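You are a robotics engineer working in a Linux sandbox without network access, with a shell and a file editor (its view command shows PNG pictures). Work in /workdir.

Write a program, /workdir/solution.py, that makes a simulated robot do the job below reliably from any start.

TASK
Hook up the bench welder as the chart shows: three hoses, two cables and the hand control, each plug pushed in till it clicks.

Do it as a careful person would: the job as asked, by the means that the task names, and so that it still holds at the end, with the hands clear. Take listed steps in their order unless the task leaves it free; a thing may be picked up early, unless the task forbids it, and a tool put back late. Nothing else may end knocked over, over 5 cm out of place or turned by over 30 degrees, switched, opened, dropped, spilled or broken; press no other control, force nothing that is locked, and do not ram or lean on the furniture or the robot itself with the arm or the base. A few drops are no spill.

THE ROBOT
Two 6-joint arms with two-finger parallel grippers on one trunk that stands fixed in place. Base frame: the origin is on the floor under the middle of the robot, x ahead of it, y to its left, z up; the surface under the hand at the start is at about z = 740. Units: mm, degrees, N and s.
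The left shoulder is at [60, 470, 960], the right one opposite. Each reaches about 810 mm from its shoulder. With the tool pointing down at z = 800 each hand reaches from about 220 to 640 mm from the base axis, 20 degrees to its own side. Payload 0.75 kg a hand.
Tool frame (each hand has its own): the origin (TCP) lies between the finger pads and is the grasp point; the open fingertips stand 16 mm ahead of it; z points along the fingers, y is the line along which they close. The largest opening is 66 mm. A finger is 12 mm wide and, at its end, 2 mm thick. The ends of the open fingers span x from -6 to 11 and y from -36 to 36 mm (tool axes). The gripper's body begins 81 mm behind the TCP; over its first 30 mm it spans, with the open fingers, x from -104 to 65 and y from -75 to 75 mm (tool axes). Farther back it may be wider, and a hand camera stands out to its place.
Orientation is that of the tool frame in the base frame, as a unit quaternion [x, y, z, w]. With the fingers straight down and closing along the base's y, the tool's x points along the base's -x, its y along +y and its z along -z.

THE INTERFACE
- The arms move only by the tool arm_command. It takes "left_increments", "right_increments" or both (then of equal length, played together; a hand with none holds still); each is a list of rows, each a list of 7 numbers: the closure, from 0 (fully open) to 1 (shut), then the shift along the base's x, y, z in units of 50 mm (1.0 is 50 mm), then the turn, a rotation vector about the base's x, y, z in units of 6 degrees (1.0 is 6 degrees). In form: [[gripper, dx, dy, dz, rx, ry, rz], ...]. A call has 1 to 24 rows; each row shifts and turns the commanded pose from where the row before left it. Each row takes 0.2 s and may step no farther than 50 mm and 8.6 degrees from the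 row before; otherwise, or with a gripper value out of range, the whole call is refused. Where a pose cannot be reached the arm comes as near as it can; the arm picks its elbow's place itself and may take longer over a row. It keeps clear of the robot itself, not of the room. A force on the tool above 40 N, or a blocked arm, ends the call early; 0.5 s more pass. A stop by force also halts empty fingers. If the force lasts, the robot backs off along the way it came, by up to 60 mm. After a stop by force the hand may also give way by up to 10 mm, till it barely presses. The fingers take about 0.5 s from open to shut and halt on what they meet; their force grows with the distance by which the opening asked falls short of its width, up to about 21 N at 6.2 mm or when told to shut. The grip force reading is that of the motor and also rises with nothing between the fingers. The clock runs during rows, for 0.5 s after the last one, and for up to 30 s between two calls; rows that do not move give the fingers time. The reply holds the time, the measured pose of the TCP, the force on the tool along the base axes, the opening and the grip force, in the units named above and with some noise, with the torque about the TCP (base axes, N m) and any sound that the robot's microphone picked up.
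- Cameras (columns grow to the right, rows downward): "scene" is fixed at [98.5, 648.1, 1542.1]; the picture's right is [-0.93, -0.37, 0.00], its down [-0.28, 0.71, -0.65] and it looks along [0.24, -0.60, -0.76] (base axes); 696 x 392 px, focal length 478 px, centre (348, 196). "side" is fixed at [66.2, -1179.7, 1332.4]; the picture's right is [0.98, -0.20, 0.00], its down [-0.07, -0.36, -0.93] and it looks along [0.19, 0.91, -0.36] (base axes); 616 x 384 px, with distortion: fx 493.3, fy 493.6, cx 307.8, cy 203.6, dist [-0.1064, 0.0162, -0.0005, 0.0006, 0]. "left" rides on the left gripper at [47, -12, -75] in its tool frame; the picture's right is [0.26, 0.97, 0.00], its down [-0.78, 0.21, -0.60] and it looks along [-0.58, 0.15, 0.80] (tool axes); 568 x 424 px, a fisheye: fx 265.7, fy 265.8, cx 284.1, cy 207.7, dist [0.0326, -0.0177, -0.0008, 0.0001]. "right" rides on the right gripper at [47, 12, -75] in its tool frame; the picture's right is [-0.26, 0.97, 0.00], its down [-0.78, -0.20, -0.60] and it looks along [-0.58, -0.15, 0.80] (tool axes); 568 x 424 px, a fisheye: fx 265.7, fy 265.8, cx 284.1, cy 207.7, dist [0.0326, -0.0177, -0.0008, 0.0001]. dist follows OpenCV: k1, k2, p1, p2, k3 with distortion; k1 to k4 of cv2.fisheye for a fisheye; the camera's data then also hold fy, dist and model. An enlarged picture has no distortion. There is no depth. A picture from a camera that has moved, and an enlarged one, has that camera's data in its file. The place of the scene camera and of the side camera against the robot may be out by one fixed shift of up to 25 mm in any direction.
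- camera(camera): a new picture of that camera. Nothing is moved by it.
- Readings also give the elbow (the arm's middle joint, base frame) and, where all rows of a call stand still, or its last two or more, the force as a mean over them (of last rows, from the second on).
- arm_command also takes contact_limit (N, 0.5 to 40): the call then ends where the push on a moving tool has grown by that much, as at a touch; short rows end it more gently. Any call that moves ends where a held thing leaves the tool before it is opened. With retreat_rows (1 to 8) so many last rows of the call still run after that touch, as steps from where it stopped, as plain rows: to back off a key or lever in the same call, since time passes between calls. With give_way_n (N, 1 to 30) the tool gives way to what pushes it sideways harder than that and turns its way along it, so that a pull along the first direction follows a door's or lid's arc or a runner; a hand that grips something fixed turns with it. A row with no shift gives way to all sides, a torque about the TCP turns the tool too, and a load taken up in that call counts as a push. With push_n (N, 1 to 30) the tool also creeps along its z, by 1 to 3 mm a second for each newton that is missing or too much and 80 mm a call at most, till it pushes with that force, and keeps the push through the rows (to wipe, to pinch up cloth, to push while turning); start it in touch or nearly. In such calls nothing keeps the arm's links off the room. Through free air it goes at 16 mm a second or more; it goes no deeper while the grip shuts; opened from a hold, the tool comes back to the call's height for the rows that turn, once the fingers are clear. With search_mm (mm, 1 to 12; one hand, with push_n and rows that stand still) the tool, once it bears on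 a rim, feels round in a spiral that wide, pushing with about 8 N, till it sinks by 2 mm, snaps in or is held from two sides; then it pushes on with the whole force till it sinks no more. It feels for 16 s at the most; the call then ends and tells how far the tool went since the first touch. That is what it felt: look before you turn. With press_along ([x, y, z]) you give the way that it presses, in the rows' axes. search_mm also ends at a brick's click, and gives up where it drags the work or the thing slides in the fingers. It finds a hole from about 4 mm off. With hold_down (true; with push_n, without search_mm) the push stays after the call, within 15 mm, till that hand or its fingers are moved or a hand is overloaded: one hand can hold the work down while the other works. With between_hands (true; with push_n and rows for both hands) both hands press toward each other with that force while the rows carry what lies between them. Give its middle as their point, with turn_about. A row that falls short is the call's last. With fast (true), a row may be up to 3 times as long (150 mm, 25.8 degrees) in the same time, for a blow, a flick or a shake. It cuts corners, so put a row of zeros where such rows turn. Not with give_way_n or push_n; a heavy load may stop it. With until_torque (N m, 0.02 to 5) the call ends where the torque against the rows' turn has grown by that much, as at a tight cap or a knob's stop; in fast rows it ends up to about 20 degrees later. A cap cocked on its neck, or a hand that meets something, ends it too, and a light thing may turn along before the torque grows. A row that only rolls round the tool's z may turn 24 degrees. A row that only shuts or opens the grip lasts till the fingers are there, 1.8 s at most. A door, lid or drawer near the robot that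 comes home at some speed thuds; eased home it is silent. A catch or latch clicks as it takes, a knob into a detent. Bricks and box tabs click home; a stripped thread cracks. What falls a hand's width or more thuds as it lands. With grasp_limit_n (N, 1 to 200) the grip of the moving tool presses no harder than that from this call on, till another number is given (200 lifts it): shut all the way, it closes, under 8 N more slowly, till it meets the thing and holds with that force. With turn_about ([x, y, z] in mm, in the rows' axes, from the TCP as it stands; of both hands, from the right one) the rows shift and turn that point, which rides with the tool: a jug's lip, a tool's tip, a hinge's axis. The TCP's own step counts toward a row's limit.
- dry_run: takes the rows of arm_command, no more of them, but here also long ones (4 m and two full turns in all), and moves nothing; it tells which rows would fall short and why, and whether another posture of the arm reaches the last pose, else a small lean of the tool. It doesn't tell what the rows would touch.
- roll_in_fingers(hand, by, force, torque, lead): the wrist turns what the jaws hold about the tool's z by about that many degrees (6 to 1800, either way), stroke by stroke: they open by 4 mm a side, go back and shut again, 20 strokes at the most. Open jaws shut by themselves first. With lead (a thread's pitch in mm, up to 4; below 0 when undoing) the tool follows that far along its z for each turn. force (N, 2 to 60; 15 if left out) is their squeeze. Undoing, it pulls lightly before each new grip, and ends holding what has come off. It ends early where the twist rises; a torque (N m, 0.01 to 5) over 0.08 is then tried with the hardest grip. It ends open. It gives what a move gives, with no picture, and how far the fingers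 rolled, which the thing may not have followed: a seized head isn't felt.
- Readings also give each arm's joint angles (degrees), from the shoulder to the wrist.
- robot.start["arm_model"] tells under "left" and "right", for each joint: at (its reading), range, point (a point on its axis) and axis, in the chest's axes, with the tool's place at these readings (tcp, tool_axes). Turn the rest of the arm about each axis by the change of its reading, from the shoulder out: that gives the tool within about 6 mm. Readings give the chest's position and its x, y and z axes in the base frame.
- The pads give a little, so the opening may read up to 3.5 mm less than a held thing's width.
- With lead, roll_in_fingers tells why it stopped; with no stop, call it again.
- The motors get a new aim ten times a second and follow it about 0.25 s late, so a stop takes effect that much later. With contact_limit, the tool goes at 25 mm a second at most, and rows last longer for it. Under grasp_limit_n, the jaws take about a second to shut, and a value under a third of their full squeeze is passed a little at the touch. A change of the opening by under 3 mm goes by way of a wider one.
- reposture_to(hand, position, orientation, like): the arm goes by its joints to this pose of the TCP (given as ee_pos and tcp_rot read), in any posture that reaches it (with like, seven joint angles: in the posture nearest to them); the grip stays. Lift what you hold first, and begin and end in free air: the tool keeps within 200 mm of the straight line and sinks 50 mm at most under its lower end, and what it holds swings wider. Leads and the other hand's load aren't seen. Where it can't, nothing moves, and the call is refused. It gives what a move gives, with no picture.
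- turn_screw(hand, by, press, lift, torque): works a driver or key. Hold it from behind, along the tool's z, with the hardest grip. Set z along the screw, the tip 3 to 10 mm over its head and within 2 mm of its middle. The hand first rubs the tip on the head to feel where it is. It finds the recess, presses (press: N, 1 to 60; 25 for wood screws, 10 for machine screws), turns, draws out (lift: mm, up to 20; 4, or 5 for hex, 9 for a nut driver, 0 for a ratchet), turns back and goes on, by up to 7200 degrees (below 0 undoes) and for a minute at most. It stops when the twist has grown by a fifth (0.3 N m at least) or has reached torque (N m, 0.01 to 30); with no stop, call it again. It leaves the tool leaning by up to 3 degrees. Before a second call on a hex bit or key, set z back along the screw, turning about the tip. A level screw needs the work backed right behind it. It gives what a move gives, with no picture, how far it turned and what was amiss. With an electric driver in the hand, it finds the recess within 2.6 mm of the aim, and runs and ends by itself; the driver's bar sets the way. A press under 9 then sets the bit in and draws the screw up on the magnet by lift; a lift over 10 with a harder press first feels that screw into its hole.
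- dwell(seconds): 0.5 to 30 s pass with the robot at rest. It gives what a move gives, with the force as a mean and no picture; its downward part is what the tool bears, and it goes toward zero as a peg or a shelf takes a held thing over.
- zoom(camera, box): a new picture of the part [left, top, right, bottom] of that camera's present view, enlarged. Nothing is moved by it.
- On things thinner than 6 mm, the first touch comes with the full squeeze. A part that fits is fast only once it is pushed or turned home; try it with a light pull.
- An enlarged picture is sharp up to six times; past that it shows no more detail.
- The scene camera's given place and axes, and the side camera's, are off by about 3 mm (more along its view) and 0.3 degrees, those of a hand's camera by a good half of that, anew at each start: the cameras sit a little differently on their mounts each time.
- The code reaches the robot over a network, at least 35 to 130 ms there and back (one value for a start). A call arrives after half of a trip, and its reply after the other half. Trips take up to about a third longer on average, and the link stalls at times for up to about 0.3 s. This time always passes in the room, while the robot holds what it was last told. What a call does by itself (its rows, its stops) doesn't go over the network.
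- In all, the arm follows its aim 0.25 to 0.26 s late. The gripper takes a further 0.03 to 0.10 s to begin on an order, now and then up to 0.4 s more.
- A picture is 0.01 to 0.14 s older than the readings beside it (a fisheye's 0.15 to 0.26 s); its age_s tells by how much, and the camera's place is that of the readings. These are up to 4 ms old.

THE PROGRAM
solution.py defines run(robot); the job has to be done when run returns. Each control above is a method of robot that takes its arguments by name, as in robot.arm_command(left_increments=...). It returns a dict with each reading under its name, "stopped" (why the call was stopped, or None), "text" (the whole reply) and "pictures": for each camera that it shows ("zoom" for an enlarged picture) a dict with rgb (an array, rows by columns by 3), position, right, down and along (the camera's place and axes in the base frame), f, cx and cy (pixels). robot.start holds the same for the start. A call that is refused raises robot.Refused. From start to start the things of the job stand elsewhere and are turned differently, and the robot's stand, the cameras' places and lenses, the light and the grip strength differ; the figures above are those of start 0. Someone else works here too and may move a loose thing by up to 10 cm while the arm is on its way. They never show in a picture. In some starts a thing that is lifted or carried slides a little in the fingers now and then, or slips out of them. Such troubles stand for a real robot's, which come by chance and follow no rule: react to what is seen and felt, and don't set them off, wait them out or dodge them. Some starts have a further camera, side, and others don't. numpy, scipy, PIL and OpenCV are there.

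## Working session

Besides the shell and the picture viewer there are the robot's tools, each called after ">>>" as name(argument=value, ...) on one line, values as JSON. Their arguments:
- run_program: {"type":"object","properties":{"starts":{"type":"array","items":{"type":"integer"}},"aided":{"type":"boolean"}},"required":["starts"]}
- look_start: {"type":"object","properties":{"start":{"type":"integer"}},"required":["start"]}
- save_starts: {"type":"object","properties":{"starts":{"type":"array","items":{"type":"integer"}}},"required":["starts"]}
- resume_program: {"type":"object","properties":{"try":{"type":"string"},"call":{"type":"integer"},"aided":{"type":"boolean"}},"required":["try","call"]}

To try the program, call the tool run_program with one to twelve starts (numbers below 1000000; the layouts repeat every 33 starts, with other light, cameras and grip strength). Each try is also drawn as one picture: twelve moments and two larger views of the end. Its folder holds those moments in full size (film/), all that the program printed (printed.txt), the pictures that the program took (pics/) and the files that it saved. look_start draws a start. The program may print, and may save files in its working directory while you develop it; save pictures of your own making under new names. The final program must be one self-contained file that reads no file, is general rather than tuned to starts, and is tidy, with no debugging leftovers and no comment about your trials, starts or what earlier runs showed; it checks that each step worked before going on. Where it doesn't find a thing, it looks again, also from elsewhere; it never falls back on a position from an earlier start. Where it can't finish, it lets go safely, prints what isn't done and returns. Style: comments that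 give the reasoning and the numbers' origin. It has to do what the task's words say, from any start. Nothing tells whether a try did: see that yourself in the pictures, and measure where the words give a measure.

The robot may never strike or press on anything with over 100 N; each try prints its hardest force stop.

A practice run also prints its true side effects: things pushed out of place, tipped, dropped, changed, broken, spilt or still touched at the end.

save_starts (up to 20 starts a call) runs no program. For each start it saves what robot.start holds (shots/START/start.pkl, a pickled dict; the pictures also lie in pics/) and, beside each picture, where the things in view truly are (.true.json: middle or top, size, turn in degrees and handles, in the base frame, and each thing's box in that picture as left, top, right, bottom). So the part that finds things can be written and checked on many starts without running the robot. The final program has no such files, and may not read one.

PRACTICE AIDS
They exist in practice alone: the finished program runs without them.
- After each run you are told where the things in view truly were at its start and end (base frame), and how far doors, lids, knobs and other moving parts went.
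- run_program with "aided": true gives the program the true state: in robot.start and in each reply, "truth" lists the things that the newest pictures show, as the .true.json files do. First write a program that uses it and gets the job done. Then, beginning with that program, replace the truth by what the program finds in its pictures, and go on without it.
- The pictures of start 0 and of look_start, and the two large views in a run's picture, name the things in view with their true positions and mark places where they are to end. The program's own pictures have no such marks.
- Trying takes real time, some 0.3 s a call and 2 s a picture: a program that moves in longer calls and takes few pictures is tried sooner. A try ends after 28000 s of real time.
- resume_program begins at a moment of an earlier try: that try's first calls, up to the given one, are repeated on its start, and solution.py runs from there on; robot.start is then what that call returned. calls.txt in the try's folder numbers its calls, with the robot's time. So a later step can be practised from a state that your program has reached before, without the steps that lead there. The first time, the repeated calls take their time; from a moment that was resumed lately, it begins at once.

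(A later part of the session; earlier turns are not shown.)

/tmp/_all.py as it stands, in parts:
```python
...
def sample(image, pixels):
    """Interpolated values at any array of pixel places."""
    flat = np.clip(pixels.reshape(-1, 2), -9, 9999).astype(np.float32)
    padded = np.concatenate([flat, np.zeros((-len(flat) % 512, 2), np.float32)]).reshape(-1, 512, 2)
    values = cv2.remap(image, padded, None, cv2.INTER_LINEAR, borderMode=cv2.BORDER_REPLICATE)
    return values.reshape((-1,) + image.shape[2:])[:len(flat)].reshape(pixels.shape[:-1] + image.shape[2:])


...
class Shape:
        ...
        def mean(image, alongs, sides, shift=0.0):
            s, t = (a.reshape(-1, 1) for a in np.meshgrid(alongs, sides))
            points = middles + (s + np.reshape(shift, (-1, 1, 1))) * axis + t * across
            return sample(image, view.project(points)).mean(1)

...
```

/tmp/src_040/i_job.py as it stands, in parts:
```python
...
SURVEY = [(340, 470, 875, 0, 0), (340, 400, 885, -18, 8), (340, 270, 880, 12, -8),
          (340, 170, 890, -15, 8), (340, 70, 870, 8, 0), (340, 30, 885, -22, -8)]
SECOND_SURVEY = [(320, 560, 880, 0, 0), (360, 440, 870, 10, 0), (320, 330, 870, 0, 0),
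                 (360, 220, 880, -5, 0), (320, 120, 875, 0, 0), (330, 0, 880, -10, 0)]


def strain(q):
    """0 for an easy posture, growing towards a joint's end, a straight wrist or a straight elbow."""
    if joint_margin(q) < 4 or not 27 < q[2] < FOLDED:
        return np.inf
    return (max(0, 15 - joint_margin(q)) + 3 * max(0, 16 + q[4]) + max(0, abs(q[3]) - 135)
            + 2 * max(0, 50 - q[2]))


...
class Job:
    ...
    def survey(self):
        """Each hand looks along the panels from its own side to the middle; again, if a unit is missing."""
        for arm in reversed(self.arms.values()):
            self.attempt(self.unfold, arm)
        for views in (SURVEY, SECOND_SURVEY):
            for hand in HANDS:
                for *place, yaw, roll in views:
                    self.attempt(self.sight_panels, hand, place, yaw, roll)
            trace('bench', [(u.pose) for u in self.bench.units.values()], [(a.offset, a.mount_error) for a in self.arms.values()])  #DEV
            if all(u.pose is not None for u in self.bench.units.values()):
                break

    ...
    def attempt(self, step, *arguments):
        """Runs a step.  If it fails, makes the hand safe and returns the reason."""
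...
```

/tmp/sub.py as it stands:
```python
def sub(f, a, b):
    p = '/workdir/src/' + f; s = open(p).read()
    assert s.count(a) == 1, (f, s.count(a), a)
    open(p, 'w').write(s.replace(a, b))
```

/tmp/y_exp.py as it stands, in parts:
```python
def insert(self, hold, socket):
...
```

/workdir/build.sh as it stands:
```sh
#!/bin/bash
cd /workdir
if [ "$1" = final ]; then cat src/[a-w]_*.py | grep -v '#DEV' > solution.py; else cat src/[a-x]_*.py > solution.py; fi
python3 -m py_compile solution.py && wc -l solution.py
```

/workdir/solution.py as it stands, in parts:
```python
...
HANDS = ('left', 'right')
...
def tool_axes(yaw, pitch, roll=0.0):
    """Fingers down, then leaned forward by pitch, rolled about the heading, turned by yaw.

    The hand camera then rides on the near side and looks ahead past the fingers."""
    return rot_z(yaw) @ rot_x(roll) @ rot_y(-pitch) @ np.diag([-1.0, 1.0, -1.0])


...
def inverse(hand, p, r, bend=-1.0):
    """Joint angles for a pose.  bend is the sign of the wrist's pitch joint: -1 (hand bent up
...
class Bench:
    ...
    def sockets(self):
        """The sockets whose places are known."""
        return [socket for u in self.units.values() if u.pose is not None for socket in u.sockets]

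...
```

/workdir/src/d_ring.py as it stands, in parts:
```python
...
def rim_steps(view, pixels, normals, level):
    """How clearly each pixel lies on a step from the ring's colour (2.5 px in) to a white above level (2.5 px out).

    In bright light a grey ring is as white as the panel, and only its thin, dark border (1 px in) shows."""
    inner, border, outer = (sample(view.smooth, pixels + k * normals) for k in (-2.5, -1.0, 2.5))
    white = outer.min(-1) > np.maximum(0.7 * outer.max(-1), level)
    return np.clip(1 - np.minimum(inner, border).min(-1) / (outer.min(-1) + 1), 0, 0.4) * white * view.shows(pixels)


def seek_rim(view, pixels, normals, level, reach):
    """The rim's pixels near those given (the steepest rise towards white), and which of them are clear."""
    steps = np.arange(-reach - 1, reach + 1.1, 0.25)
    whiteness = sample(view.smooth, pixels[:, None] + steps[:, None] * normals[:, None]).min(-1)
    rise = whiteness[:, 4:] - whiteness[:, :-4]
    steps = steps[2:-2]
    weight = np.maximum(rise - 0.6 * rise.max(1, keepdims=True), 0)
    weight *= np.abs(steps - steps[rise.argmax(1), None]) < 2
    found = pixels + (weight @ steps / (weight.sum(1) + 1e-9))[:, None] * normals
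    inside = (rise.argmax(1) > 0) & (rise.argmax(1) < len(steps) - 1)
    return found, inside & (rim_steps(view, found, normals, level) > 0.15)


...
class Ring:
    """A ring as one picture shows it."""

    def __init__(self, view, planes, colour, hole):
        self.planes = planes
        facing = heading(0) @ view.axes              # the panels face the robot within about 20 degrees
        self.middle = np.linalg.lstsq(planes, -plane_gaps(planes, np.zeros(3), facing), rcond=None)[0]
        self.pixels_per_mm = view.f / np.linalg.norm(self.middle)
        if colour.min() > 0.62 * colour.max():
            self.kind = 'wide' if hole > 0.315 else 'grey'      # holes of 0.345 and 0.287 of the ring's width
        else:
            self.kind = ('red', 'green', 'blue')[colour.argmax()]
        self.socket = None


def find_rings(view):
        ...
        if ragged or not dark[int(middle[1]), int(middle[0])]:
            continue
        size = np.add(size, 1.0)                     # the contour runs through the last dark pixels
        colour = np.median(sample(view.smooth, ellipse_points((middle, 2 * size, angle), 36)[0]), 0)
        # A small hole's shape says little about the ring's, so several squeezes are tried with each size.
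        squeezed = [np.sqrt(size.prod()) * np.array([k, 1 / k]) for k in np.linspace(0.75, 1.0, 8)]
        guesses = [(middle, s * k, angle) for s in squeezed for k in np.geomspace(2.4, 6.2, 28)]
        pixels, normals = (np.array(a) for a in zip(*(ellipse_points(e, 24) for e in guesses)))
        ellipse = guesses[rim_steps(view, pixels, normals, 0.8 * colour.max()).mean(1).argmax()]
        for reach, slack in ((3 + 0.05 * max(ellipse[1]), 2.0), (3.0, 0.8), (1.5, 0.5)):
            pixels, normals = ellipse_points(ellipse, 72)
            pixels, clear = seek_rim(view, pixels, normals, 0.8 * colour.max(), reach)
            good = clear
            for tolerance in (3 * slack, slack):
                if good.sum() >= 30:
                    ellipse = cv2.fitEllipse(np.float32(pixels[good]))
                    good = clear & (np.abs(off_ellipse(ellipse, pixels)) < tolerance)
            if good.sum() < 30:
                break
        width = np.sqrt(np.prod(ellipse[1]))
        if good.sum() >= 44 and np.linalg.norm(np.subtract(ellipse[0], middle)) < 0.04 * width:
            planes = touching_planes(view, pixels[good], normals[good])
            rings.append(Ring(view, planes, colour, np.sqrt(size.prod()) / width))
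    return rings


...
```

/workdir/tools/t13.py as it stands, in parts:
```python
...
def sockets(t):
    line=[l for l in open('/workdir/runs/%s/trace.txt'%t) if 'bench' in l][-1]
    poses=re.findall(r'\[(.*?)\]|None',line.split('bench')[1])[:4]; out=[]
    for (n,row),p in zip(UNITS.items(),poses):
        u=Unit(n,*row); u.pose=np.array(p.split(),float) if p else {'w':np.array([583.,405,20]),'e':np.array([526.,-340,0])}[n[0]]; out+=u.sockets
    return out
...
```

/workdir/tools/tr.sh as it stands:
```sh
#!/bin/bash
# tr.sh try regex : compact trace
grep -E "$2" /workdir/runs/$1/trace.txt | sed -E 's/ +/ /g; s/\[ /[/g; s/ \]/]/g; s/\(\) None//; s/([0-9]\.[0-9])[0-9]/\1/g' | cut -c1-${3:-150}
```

```bash
cd /workdir && sed -i 's/rim_steps(view, found, normals, level) > 0.15)/rim_steps(view, found, normals, level) > 0.1)/' src/d_ring.py && cd tools && sed -i 's/526.,-340,0/526.,-390,0/' t13.py && (timeout 560 python3 t13.py none,bright,brightblur,dark,cast,cast2 040_start339 040_start332 > /tmp/o1.txt &
timeout 560 python3 t13.py none,brightblur,dark,cast,cast2 040_start336 040_start337 039_start352 > /tmp/o2.txt; wait); cat /tmp/o1.txt /tmp/o2.txt; cd ..; tools/tr.sh 040_start339 '^c(29[0-9]|3[0-7][0-9]) .*(=====|fits|ring|enter|SETB|close|inspect)' 150 | head -50; python3 tools/pics.py 040_start339 67-70,75-80 5
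```

```text
040_start339 none       [3, 3, 4, 2, 3, 5, 3, 3, 4, 2, 3] 35 []
040_start339 bright     [3, 3, 4, 2, 3, 5, 3, 3, 4, 2, 2] 34 []
040_start339 brightblur [3, 3, 4, 2, 2, 5, 3, 3, 3, 2, 1] 31 [(10, 'grey', 'REMOTE')]
040_start339 dark       [3, 3, 4, 2, 3, 5, 3, 3, 4, 2, 3] 35 []
040_start339 cast       [0, 0, 1, 0, 1, 2, 2, 2, 3, 2, 3] 16 []
040_start339 cast2      [3, 3, 4, 2, 3, 5, 3, 3, 4, 2, 3] 35 []
040_start332 none       [1, 3, 2, 3, 3, 3, 2, 3, 3, 4, 2] 29 []
040_start332 bright     [1, 3, 2, 4, 3, 3, 2, 3, 1, 4, 1] 27 [(5, 'grey', 'REMOTE'), (9, 'grey', 'REMOTE')]
040_start332 brightblur [1, 3, 2, 4, 3, 3, 2, 3, 0, 4, 1] 26 [(5, 'grey', 'REMOTE'), (9, 'grey', 'REMOTE'), (10, 'grey', 'REMOTE')]
040_start332 dark       [1, 3, 2, 4, 3, 3, 2, 3, 3, 4, 2] 30 []
040_start332 cast       [1, 3, 2, 3, 3, 3, 2, 3, 3, 4, 2] 29 []
040_start332 cast2      [1, 0, 0, 4, 0, 3, 2, 2, 2, 3, 2] 19 []
040_start336 none       [3, 2, 2, 4, 3, 4, 6, 4, 4, 4, 3] 39 []
040_start336 brightblur [3, 2, 2, 4, 3, 4, 6, 4, 4, 4, 3] 39 []
040_start336 dark       [3, 2, 1, 4, 3, 4, 6, 4, 4, 4, 3] 38 []
040_start336 cast       [0, 1, 2, 0, 1, 1, 6, 4, 4, 4, 3] 26 []
040_start336 cast2      [3, 2, 1, 4, 3, 4, 6, 4, 4, 4, 3] 38 []
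040_start337 none       [3, 3, 4, 2, 4, 4, 3, 3, 4, 2, 2] 34 []
040_start337 brightblur [3, 3, 4, 2, 4, 4, 3, 3, 4, 2, 1] 33 []
040_start337 dark       [3, 3, 4, 2, 4, 4, 3, 3, 4, 2, 2] 34 []
040_start337 cast       [0, 2, 4, 0, 2, 4, 3, 3, 4, 2, 2] 26 []
040_start337 cast2      [3, 3, 3, 2, 4, 4, 3, 3, 4, 2, 2] 33 []
039_start352 none       [2, 3, 3, 5, 3, 4, 6, 4, 3, 5, 3] 41 []
039_start352 brightblur [2, 3, 3, 5, 3, 4, 6, 4, 3, 5, 3] 41 []
039_start352 dark       [2, 3, 3, 5, 3, 4, 5, 4, 3, 5, 3] 40 []
039_start352 cast       [0, 3, 3, 0, 2, 2, 6, 4, 3, 5, 3] 31 []
039_start352 cast2      [2, 3, 3, 5, 3, 4, 6, 4, 3, 5, 3] 41 []
c297 p65 inspect black MINUS [0.7 -0.1 -0.5] 0.6 hole [0.8 -0.9 -0.3] empty False DONE
c297 p65 ===== grey REMOTE try 0 [518.5 -189.6 795.]
c302 p67 close grey [485.7 -187.1 748.0] -17.0 0.1 support 0.7
c310 p68 fits [19.4 -0.5 -17.2] [57.0 -1.2 -5.5] 0.5 [21.6 0.3 -17.7] [57.0 0.7 -4.8] 0.5
c310 p68 ring [-0.0 -1.3 -1.1] 0.4 tip [-21.0 9.7 -14.3]
c313 p69 fits [19.6 -0.5 -17.1] [57.0 -1.2 -5.3] 0.5 [21.6 -0.7 -17.4] [57.1 -1.3 -4.3] 0.5
c313 p69 ring [-0.0 -1.1 -0.7] 0.2 tip [-12.4 -0.5 -2.2]
c316 p69 enter 0 0 [-5.0 -0.4 -0.5] [0.6 -0.4 -1.3] [-13.0 -6.3 5.3]
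c319 p70 fits [19.6 -0.6 -17.0] [57.0 -1.5 -5.0] 0.5 [22.0 -0.5 -18.2] [57.0 -0.8 -5.3] 0.5
c319 p70 ring [-0.0 -1.4 -0.7] 0.2 tip [-11.1 -1.3 -0.5]
c322 p70 enter 1 0 [-3.5 0.1 -0.8] [0.7 -0.1 -3.0] [-16.0 -8.8 6.3]
c325 p71 fits [19.4 -0.7 -16.7] [57.1 -2.1 -3.6] 0.5 [19.6 -0.3 -17.4] [57.1 -1.4 -4.5] 0.4
c325 p71 ring [-0.0 -1.4 -0.5] 0.2 tip [-11.7 -1.9 0.8]
c328 p71 enter 2 0 [-3.4 0.2 0.9] [0.2 -0.4 -0.6] [-13.6 -8.2 4.3]
c331 p72 fits [19.4 -0.7 -16.8] [57.1 -2.2 -3.6] 0.5 [21.4 -0.5 -17.9] [57.1 -1.5 -4.0] 0.4
c331 p72 ring [-0.1 -1.4 -0.8] 0.2 tip [-11. -1.9 -1.9]
c334 p72 enter 3 0 [-3.7 -0.6 -1.2] [0.4 -0.2 -1.5] [-16.2 -8.9 5.6]
c337 p73 fits [19.4 -0.8 -16.8] [57.1 -2.5 -3.2] 0.5 [20.0 -0.7 -16.5] [57.2 -2.2 -2.2] 0.5
c337 p73 ring [-0.0 -1.3 -0.5] 0.2 tip [-11.0 0.0 0.0]
c340 p73 enter 4 0 [-4.7 2.1 -0.1] [0.5 -0.4 -2.4] [-15.5 -9.9 6.0]
c343 p74 fits [19.5 -0.9 -16.7] [57.1 -2.7 -2.3] 0.5 [21.2 -0.4 -17.2] [57.2 -1.6 -1.9] 0.4
c343 p74 ring [-0. -1.4 -0.7] 0.2 tip [-11.9 -0.0 0.2]
c346 p74 enter 5 0 [-3.7 -0.0 -0.1] [0.5 -0.2 -1.2] [-16.1 -8.6 5.5]
c346 p74 SETBACK the pin does not find the hole
c353 p74 ===== grey REMOTE try 1 [518.5 -189.6 795.]
c356 p75 inspect grey REMOTE [-7.5 -0.0 -0.6] 0.0 hole [0.8 -1.1 -0.6] empty True OPEN
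c361 p77 close grey [412.8 -189.7 748.4] -23.8 0.2 support 0.7
c369 p78 fits [26.3 0.4 -10.7] [57.3 -0.4 0.3] 0.5 [27.2 -0.0 -13.2] [57.1 -1.1 -3.7] 0.4
c369 p78 ring [0.3 -1.2 -0.9] 0.6 tip [-21.3 12.0 -16.0]
c372 p79 fits [26.3 0.5 -10.5] [57.2 -0.3 0.6] 0.6 [26.3 0.5 -10.5] [57.2 -0.3 0.6] 0.6
c372 p79 ring [0.1 -1.4 -0.8] 0.3 tip [-13.0 -2.4 -1.8]
c375 p79 enter 0 0 [-4.2 -0.6 -0.1] [3.9 -0.4 0.7] [-9.2 -5.4 3.2]
c376 p79 enter 0 3 [-4.2 -0.6 -0.1] [4.9 -0.5 0.5] [-3.5 1.1 1.8]
```

View /workdir/v/a.png

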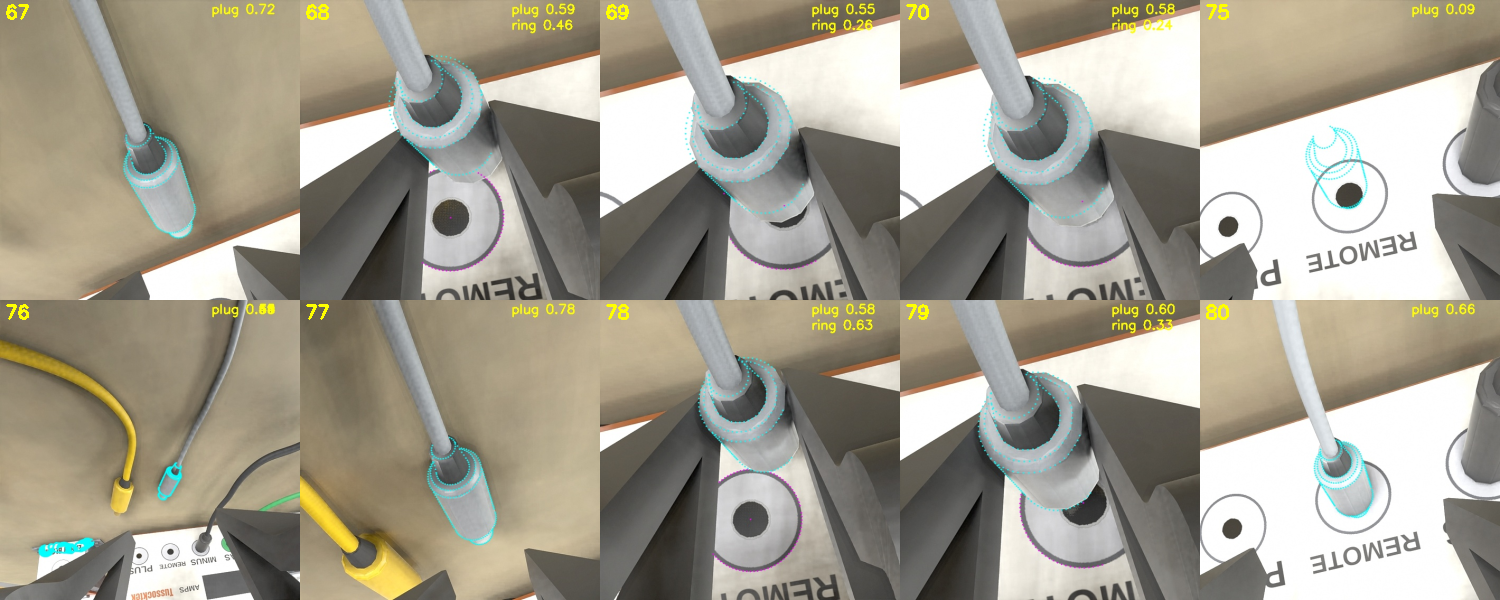

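```bash
cd /workdir && cat > /tmp/patch11.py <<'E'
from sub import sub
sub('d_ring.py', '''    white = outer.min(-1) > np.maximum(0.7 * outer.max(-1), level)
''', '''    white = (outer > level).all(-1) & (outer.min(-1) > 0.6 * outer.max(-1))       # 0.6 allows for a colour cast
''')
sub('d_ring.py', "rim_steps(view, pixels, normals, 0.8 * colour.max()).mean(1)", "rim_steps(view, pixels, normals, 0.8 * colour).mean(1)")
sub('d_ring.py', "seek_rim(view, pixels, normals, 0.8 * colour.max(), reach)", "seek_rim(view, pixels, normals, 0.8 * colour, reach)")
sub('d_ring.py', '''            rings.append(Ring(view, planes, colour, np.sqrt(size.prod()) / width))
''', '''            white = np.median(sample(view.smooth, (pixels + 2.5 * normals)[good]), 0)
            rings.append(Ring(view, planes, colour / white, np.sqrt(size.prod()) / width))
''')
sub('d_ring.py', '''    """A ring as one picture shows it."""
''', '''    """A ring as one picture shows it.  Its colour is taken against the panel's, which takes out the light."""
''')
E
cd /tmp && python3 patch11.py && cd /workdir/tools && (timeout 570 python3 t13.py none,bright,dark,cast,cast2 040_start339 040_start332 040_start338 > /tmp/o1.txt &
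timeout 570 python3 t13.py none,brightblur,dark,cast,cast2 040_start336 040_start337 039_start352 > /tmp/o2.txt; wait); cat /tmp/o1.txt /tmp/o2.txt
```

```text
040_start339 none       [3, 3, 4, 2, 3, 5, 3, 3, 4, 2, 3] 35 []
040_start339 bright     [3, 3, 4, 2, 3, 5, 3, 3, 4, 2, 2] 34 []
040_start339 dark       [3, 3, 4, 2, 3, 5, 3, 3, 4, 2, 3] 35 []
040_start339 cast       [3, 3, 4, 2, 3, 5, 3, 3, 4, 2, 3] 35 []
040_start339 cast2      [3, 3, 4, 2, 3, 5, 3, 3, 4, 2, 3] 35 []
040_start332 none       [1, 3, 2, 4, 3, 3, 2, 3, 3, 4, 2] 30 []
040_start332 bright     [1, 3, 2, 4, 3, 3, 2, 3, 1, 4, 1] 27 [(5, 'grey', 'REMOTE'), (9, 'grey', 'REMOTE')]
040_start332 dark       [1, 3, 2, 4, 3, 3, 2, 3, 3, 4, 2] 30 []
040_start332 cast       [1, 3, 2, 4, 3, 3, 2, 3, 3, 4, 2] 30 []
040_start332 cast2      [1, 3, 2, 4, 3, 3, 2, 3, 3, 4, 2] 30 [(6, 'wide', 'WORK')]
040_start338 none       [1, 3, 3, 2, 4, 3, 5, 6, 4, 4, 2] 37 []
040_start338 bright     [1, 3, 3, 2, 4, 3, 5, 6, 4, 4, 2] 37 []
040_start338 dark       [1, 3, 3, 2, 4, 3, 5, 6, 4, 4, 2] 37 []
040_start338 cast       [1, 3, 3, 2, 4, 3, 5, 6, 4, 4, 2] 37 []
040_start338 cast2      [1, 3, 3, 2, 4, 3, 5, 6, 4, 4, 2] 37 []
040_start336 none       [3, 2, 2, 4, 3, 4, 6, 4, 4, 4, 3] 39 []
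040_start336 brightblur [3, 2, 2, 4, 3, 4, 6, 4, 4, 4, 3] 39 []
040_start336 dark       [3, 2, 1, 4, 3, 4, 6, 4, 4, 4, 3] 38 []
040_start336 cast       [3, 2, 2, 4, 3, 4, 6, 4, 4, 4, 3] 39 []
040_start336 cast2      [3, 2, 1, 4, 3, 4, 6, 4, 4, 4, 3] 38 []
040_start337 none       [3, 3, 4, 2, 4, 4, 3, 3, 4, 2, 2] 34 []
040_start337 brightblur [3, 3, 4, 2, 4, 4, 3, 3, 4, 2, 1] 33 []
040_start337 dark       [3, 3, 4, 2, 4, 4, 3, 3, 4, 2, 2] 34 []
040_start337 cast       [3, 3, 4, 2, 4, 4, 3, 3, 4, 2, 2] 34 []
040_start337 cast2      [3, 3, 4, 2, 4, 4, 3, 3, 4, 2, 2] 34 []
039_start352 none       [2, 3, 3, 5, 3, 4, 6, 4, 3, 5, 3] 41 []
039_start352 brightblur [2, 3, 3, 5, 3, 4, 6, 4, 3, 5, 3] 41 []
039_start352 dark       [2, 3, 3, 5, 3, 4, 5, 4, 3, 5, 3] 40 []
039_start352 cast       [2, 3, 3, 5, 3, 4, 6, 4, 3, 5, 3] 41 []
039_start352 cast2      [2, 3, 3, 5, 3, 4, 6, 4, 3, 5, 3] 41 []
```

```bash
cd /workdir && cat > /tmp/patch12.py <<'E'
from sub import sub
sub('i_job.py', '''SECOND_SURVEY = [(320, 560, 880, 0, 0), (360, 440, 870, 10, 0), (320, 330, 870, 0, 0),
                 (360, 220, 880, -5, 0), (320, 120, 875, 0, 0), (330, 0, 880, -10, 0)]
''', '')
sub('i_job.py', '''        """Each hand looks along the panels from its own side to the middle; again, if a unit is missing."""
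''', '''        """Each hand looks along the panels from its own side to the middle.
        While a unit is missing it looks again, shifted so that the fingers hide other sockets."""
''')
sub('i_job.py', '''        for views in (SURVEY, SECOND_SURVEY):
            for hand in HANDS:
                for *place, yaw, roll in views:
                    self.attempt(self.sight_panels, hand, place, yaw, roll)
''', '''        for shift in ([0, 0, 0], [-15, 75, 0], [20, -45, -10], [20, 35, -10]):
            for hand in HANDS:
                for *place, yaw, roll in SURVEY:
                    self.attempt(self.sight_panels, hand, np.add(place, shift), yaw, roll)
''')
E
cd /tmp && python3 patch12.py && cd /workdir && ./build.sh && python3 - <<'E'
import sys; sys.path.insert(0,'/workdir')
import solution as S, numpy as np
for shift in ([0, 0, 0], [-15, 75, 0], [20, -45, -10], [20, 35, -10]):
    print(shift,[ (round(float(S.strain(q)),1), round(q[2]), round(q[4])) for *p,yaw,roll in S.SURVEY for q in [S.inverse('left',np.add(p,shift),S.tool_axes(yaw,54,roll))]])
E
for s in 336 369 330 331 332 333 334 335 337 338 340; do echo "== $s"; tools/tr.sh 040_start$s 'SETBACK|plan .* [1-9][0-9]\.[0-9]+$|EVENT.*(pop|thud|stopped|force)' 110; done; tools/tr.sh 039_start354 '^c(19[0-9]|2[0-9][0-9]|3[0-3][0-9]) .*(=====|SETB|close|OVER|lay)' 130; python3 tools/pics.py 039_start354 41,44,52,53,65,66 3
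```

```text
1634 solution.py
[0, 0, 0] [(4.9, 168, -30), (2.9, 166, -26), (0.0, 142, -49), (0.0, 131, -43), (0.0, 98, -62), (0.0, 111, -33)]
[-15, 75, 0] [(3.1, 166, -36), (5.3, 168, -33), (0.0, 157, -45), (0.0, 147, -41), (0.0, 117, -58), (0.0, 128, -32)]
[20, -45, -10] [(0.1, 163, -35), (0.0, 160, -31), (0.0, 132, -49), (0.0, 121, -43), (0.0, 84, -64), (0.0, 98, -33)]
[20, 35, -10] [(0.6, 164, -34), (0.6, 164, -31), (0.0, 146, -45), (0.0, 136, -39), (0.0, 105, -58), (0.0, 117, -30)]
== 336
c75 p21 SETBACK the hand came down on something
c92 p24 SETBACK the fingers came down on something
c95 p24 EVENT None stopped in row 6 (left hand): the held thing left the tool; the commanded pose is now the m
c95 p24 SETBACK in recovery the arm was stopped
c224 p48 SETBACK the hand came down on something
== 369
c81 p25 SETBACK the hand came down on something
c159 p39 SETBACK the fingers came down on something
== 330
== 331
c283 p56 EVENT None stopped in row 9 (right hand): the held thing left the tool; the commanded pose is now the
c283 p56 SETBACK the arm was stopped
c332 p65 EVENT None stopped in row 9 (right hand): the held thing left the tool; the commanded pose is now the
c332 p65 SETBACK the arm was stopped
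== 332
c198 p41 EVENT None stopped in row 2 (left hand): the held thing left the tool; the commanded pose is now the 
c198 p41 SETBACK the arm was stopped
== 333
c41 p16 SETBACK the plug was not found
== 334
== 335
== 337
== 338
== 340
c194 p40 ===== green GAS try 0 [465.1 -77.8 795.]
c196 p41 OVER black MINUS [363.0 -74.7 749.3] -79.0 -1.0
c203 p43 close black [362.3 -75. 749.7] -22.3 -0.8 support 0.6
c209 p43 lay down [362.3 -75. 749.7] [362.4 -115. 750.8] [51.0 53.1 55.6]
c217 p44 close green [416.6 -75.5 747.5] -11.0 1.7 support 0.1
c217 p44 SETBACK the plug is no longer where it lay
c220 p44 ===== green GAS try 1 [465.1 -77.8 795.]
c228 p47 close green [450.3 -52.5 745.2] 15.9 0.9 support 0.7
c251 p50 ===== black POWER try 0 [465.0 94.8 795.]
c261 p53 close black [350.5 228.6 763.0] 32.8 9.4 support 0.3
c261 p53 SETBACK the plug is no longer where it lay
c264 p53 ===== black MINUS try 0 [465.3 -135.8 795.]
c281 p59 close black [350.4 -131.3 749.6] -16.0 -0.2 support 0.7
c304 p62 ===== black POWER try 1 [465.0 94.8 795.]
c314 p66 close black [352.4 231.8 760.3] 53.6 13.8 support 0.4
c314 p66 SETBACK the plug is no longer where it lay
c317 p66 ===== black POWER try 2 [465.0 94.8 795.]
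c325 p69 close black [347.4 218.7 749.5] 53.2 -4.8 support 0.6
```

View /workdir/v/a.png

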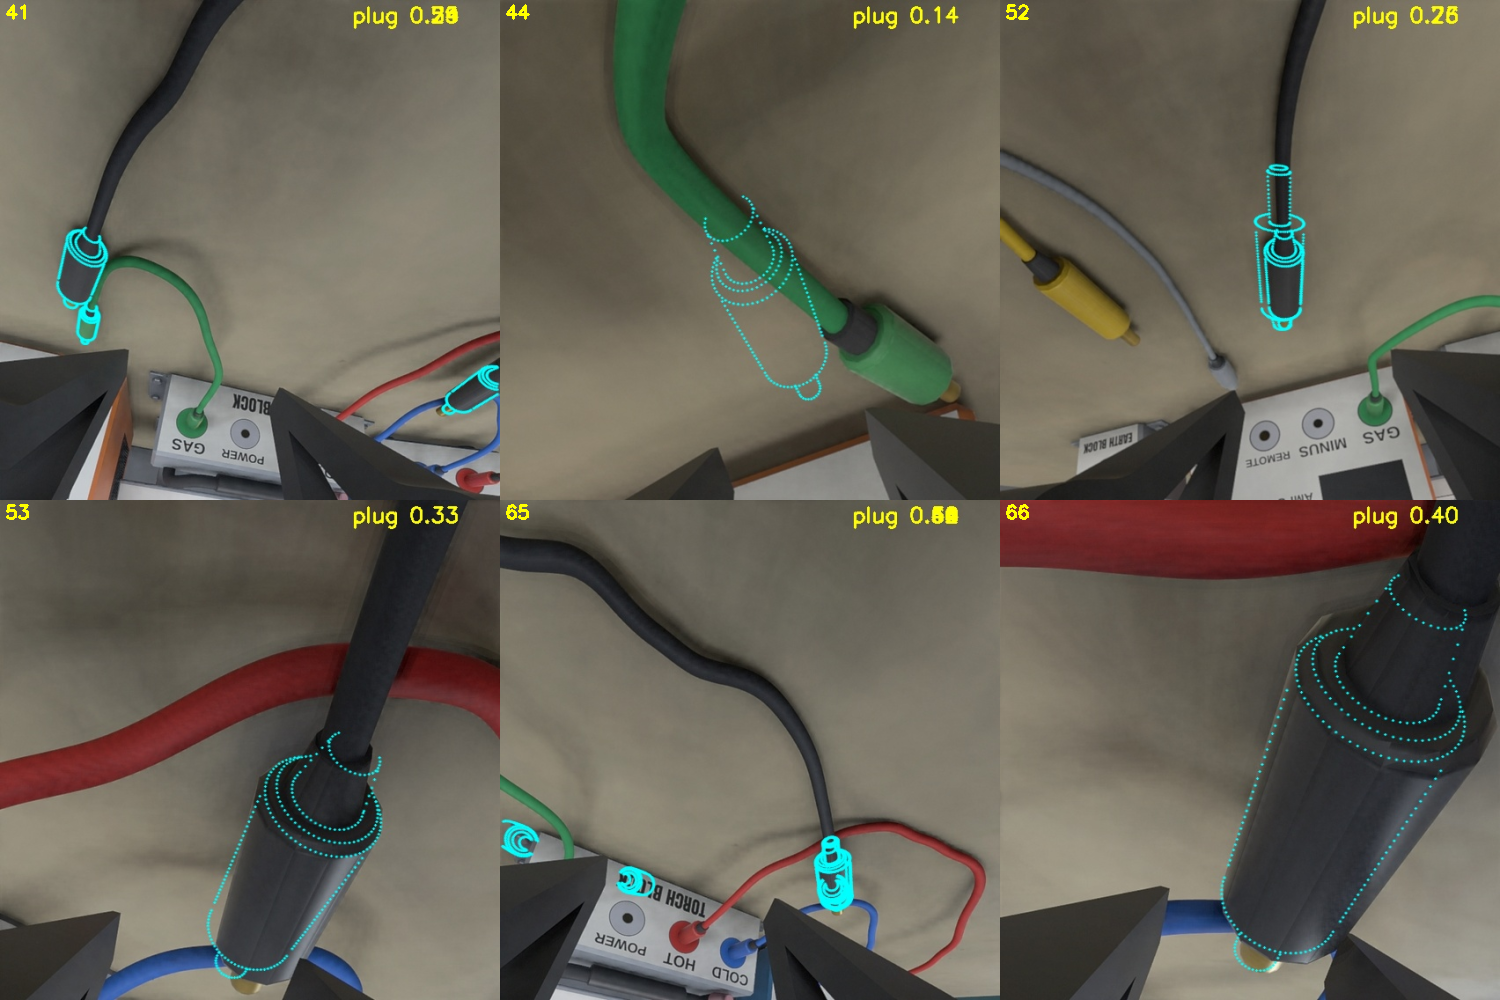

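```bash
cd /workdir && ./build.sh && python3 -m py_compile solution.py && wc -l solution.py src/* && ls
```

```text
1634 solution.py
  1634 solution.py
   133 src/a_kin.py
   188 src/b_arm.py
    79 src/c_view.py
   139 src/d_ring.py
   152 src/e_bench.py
   129 src/f_plug.py
   140 src/g_find.py
   140 src/h_hold.py
   465 src/i_job.py
    69 src/x_dev.py
  3268 total
__pycache__
build.sh
pics
runs
shots
solution.py
src
src_034
start0
tools
v
xlib.py
```

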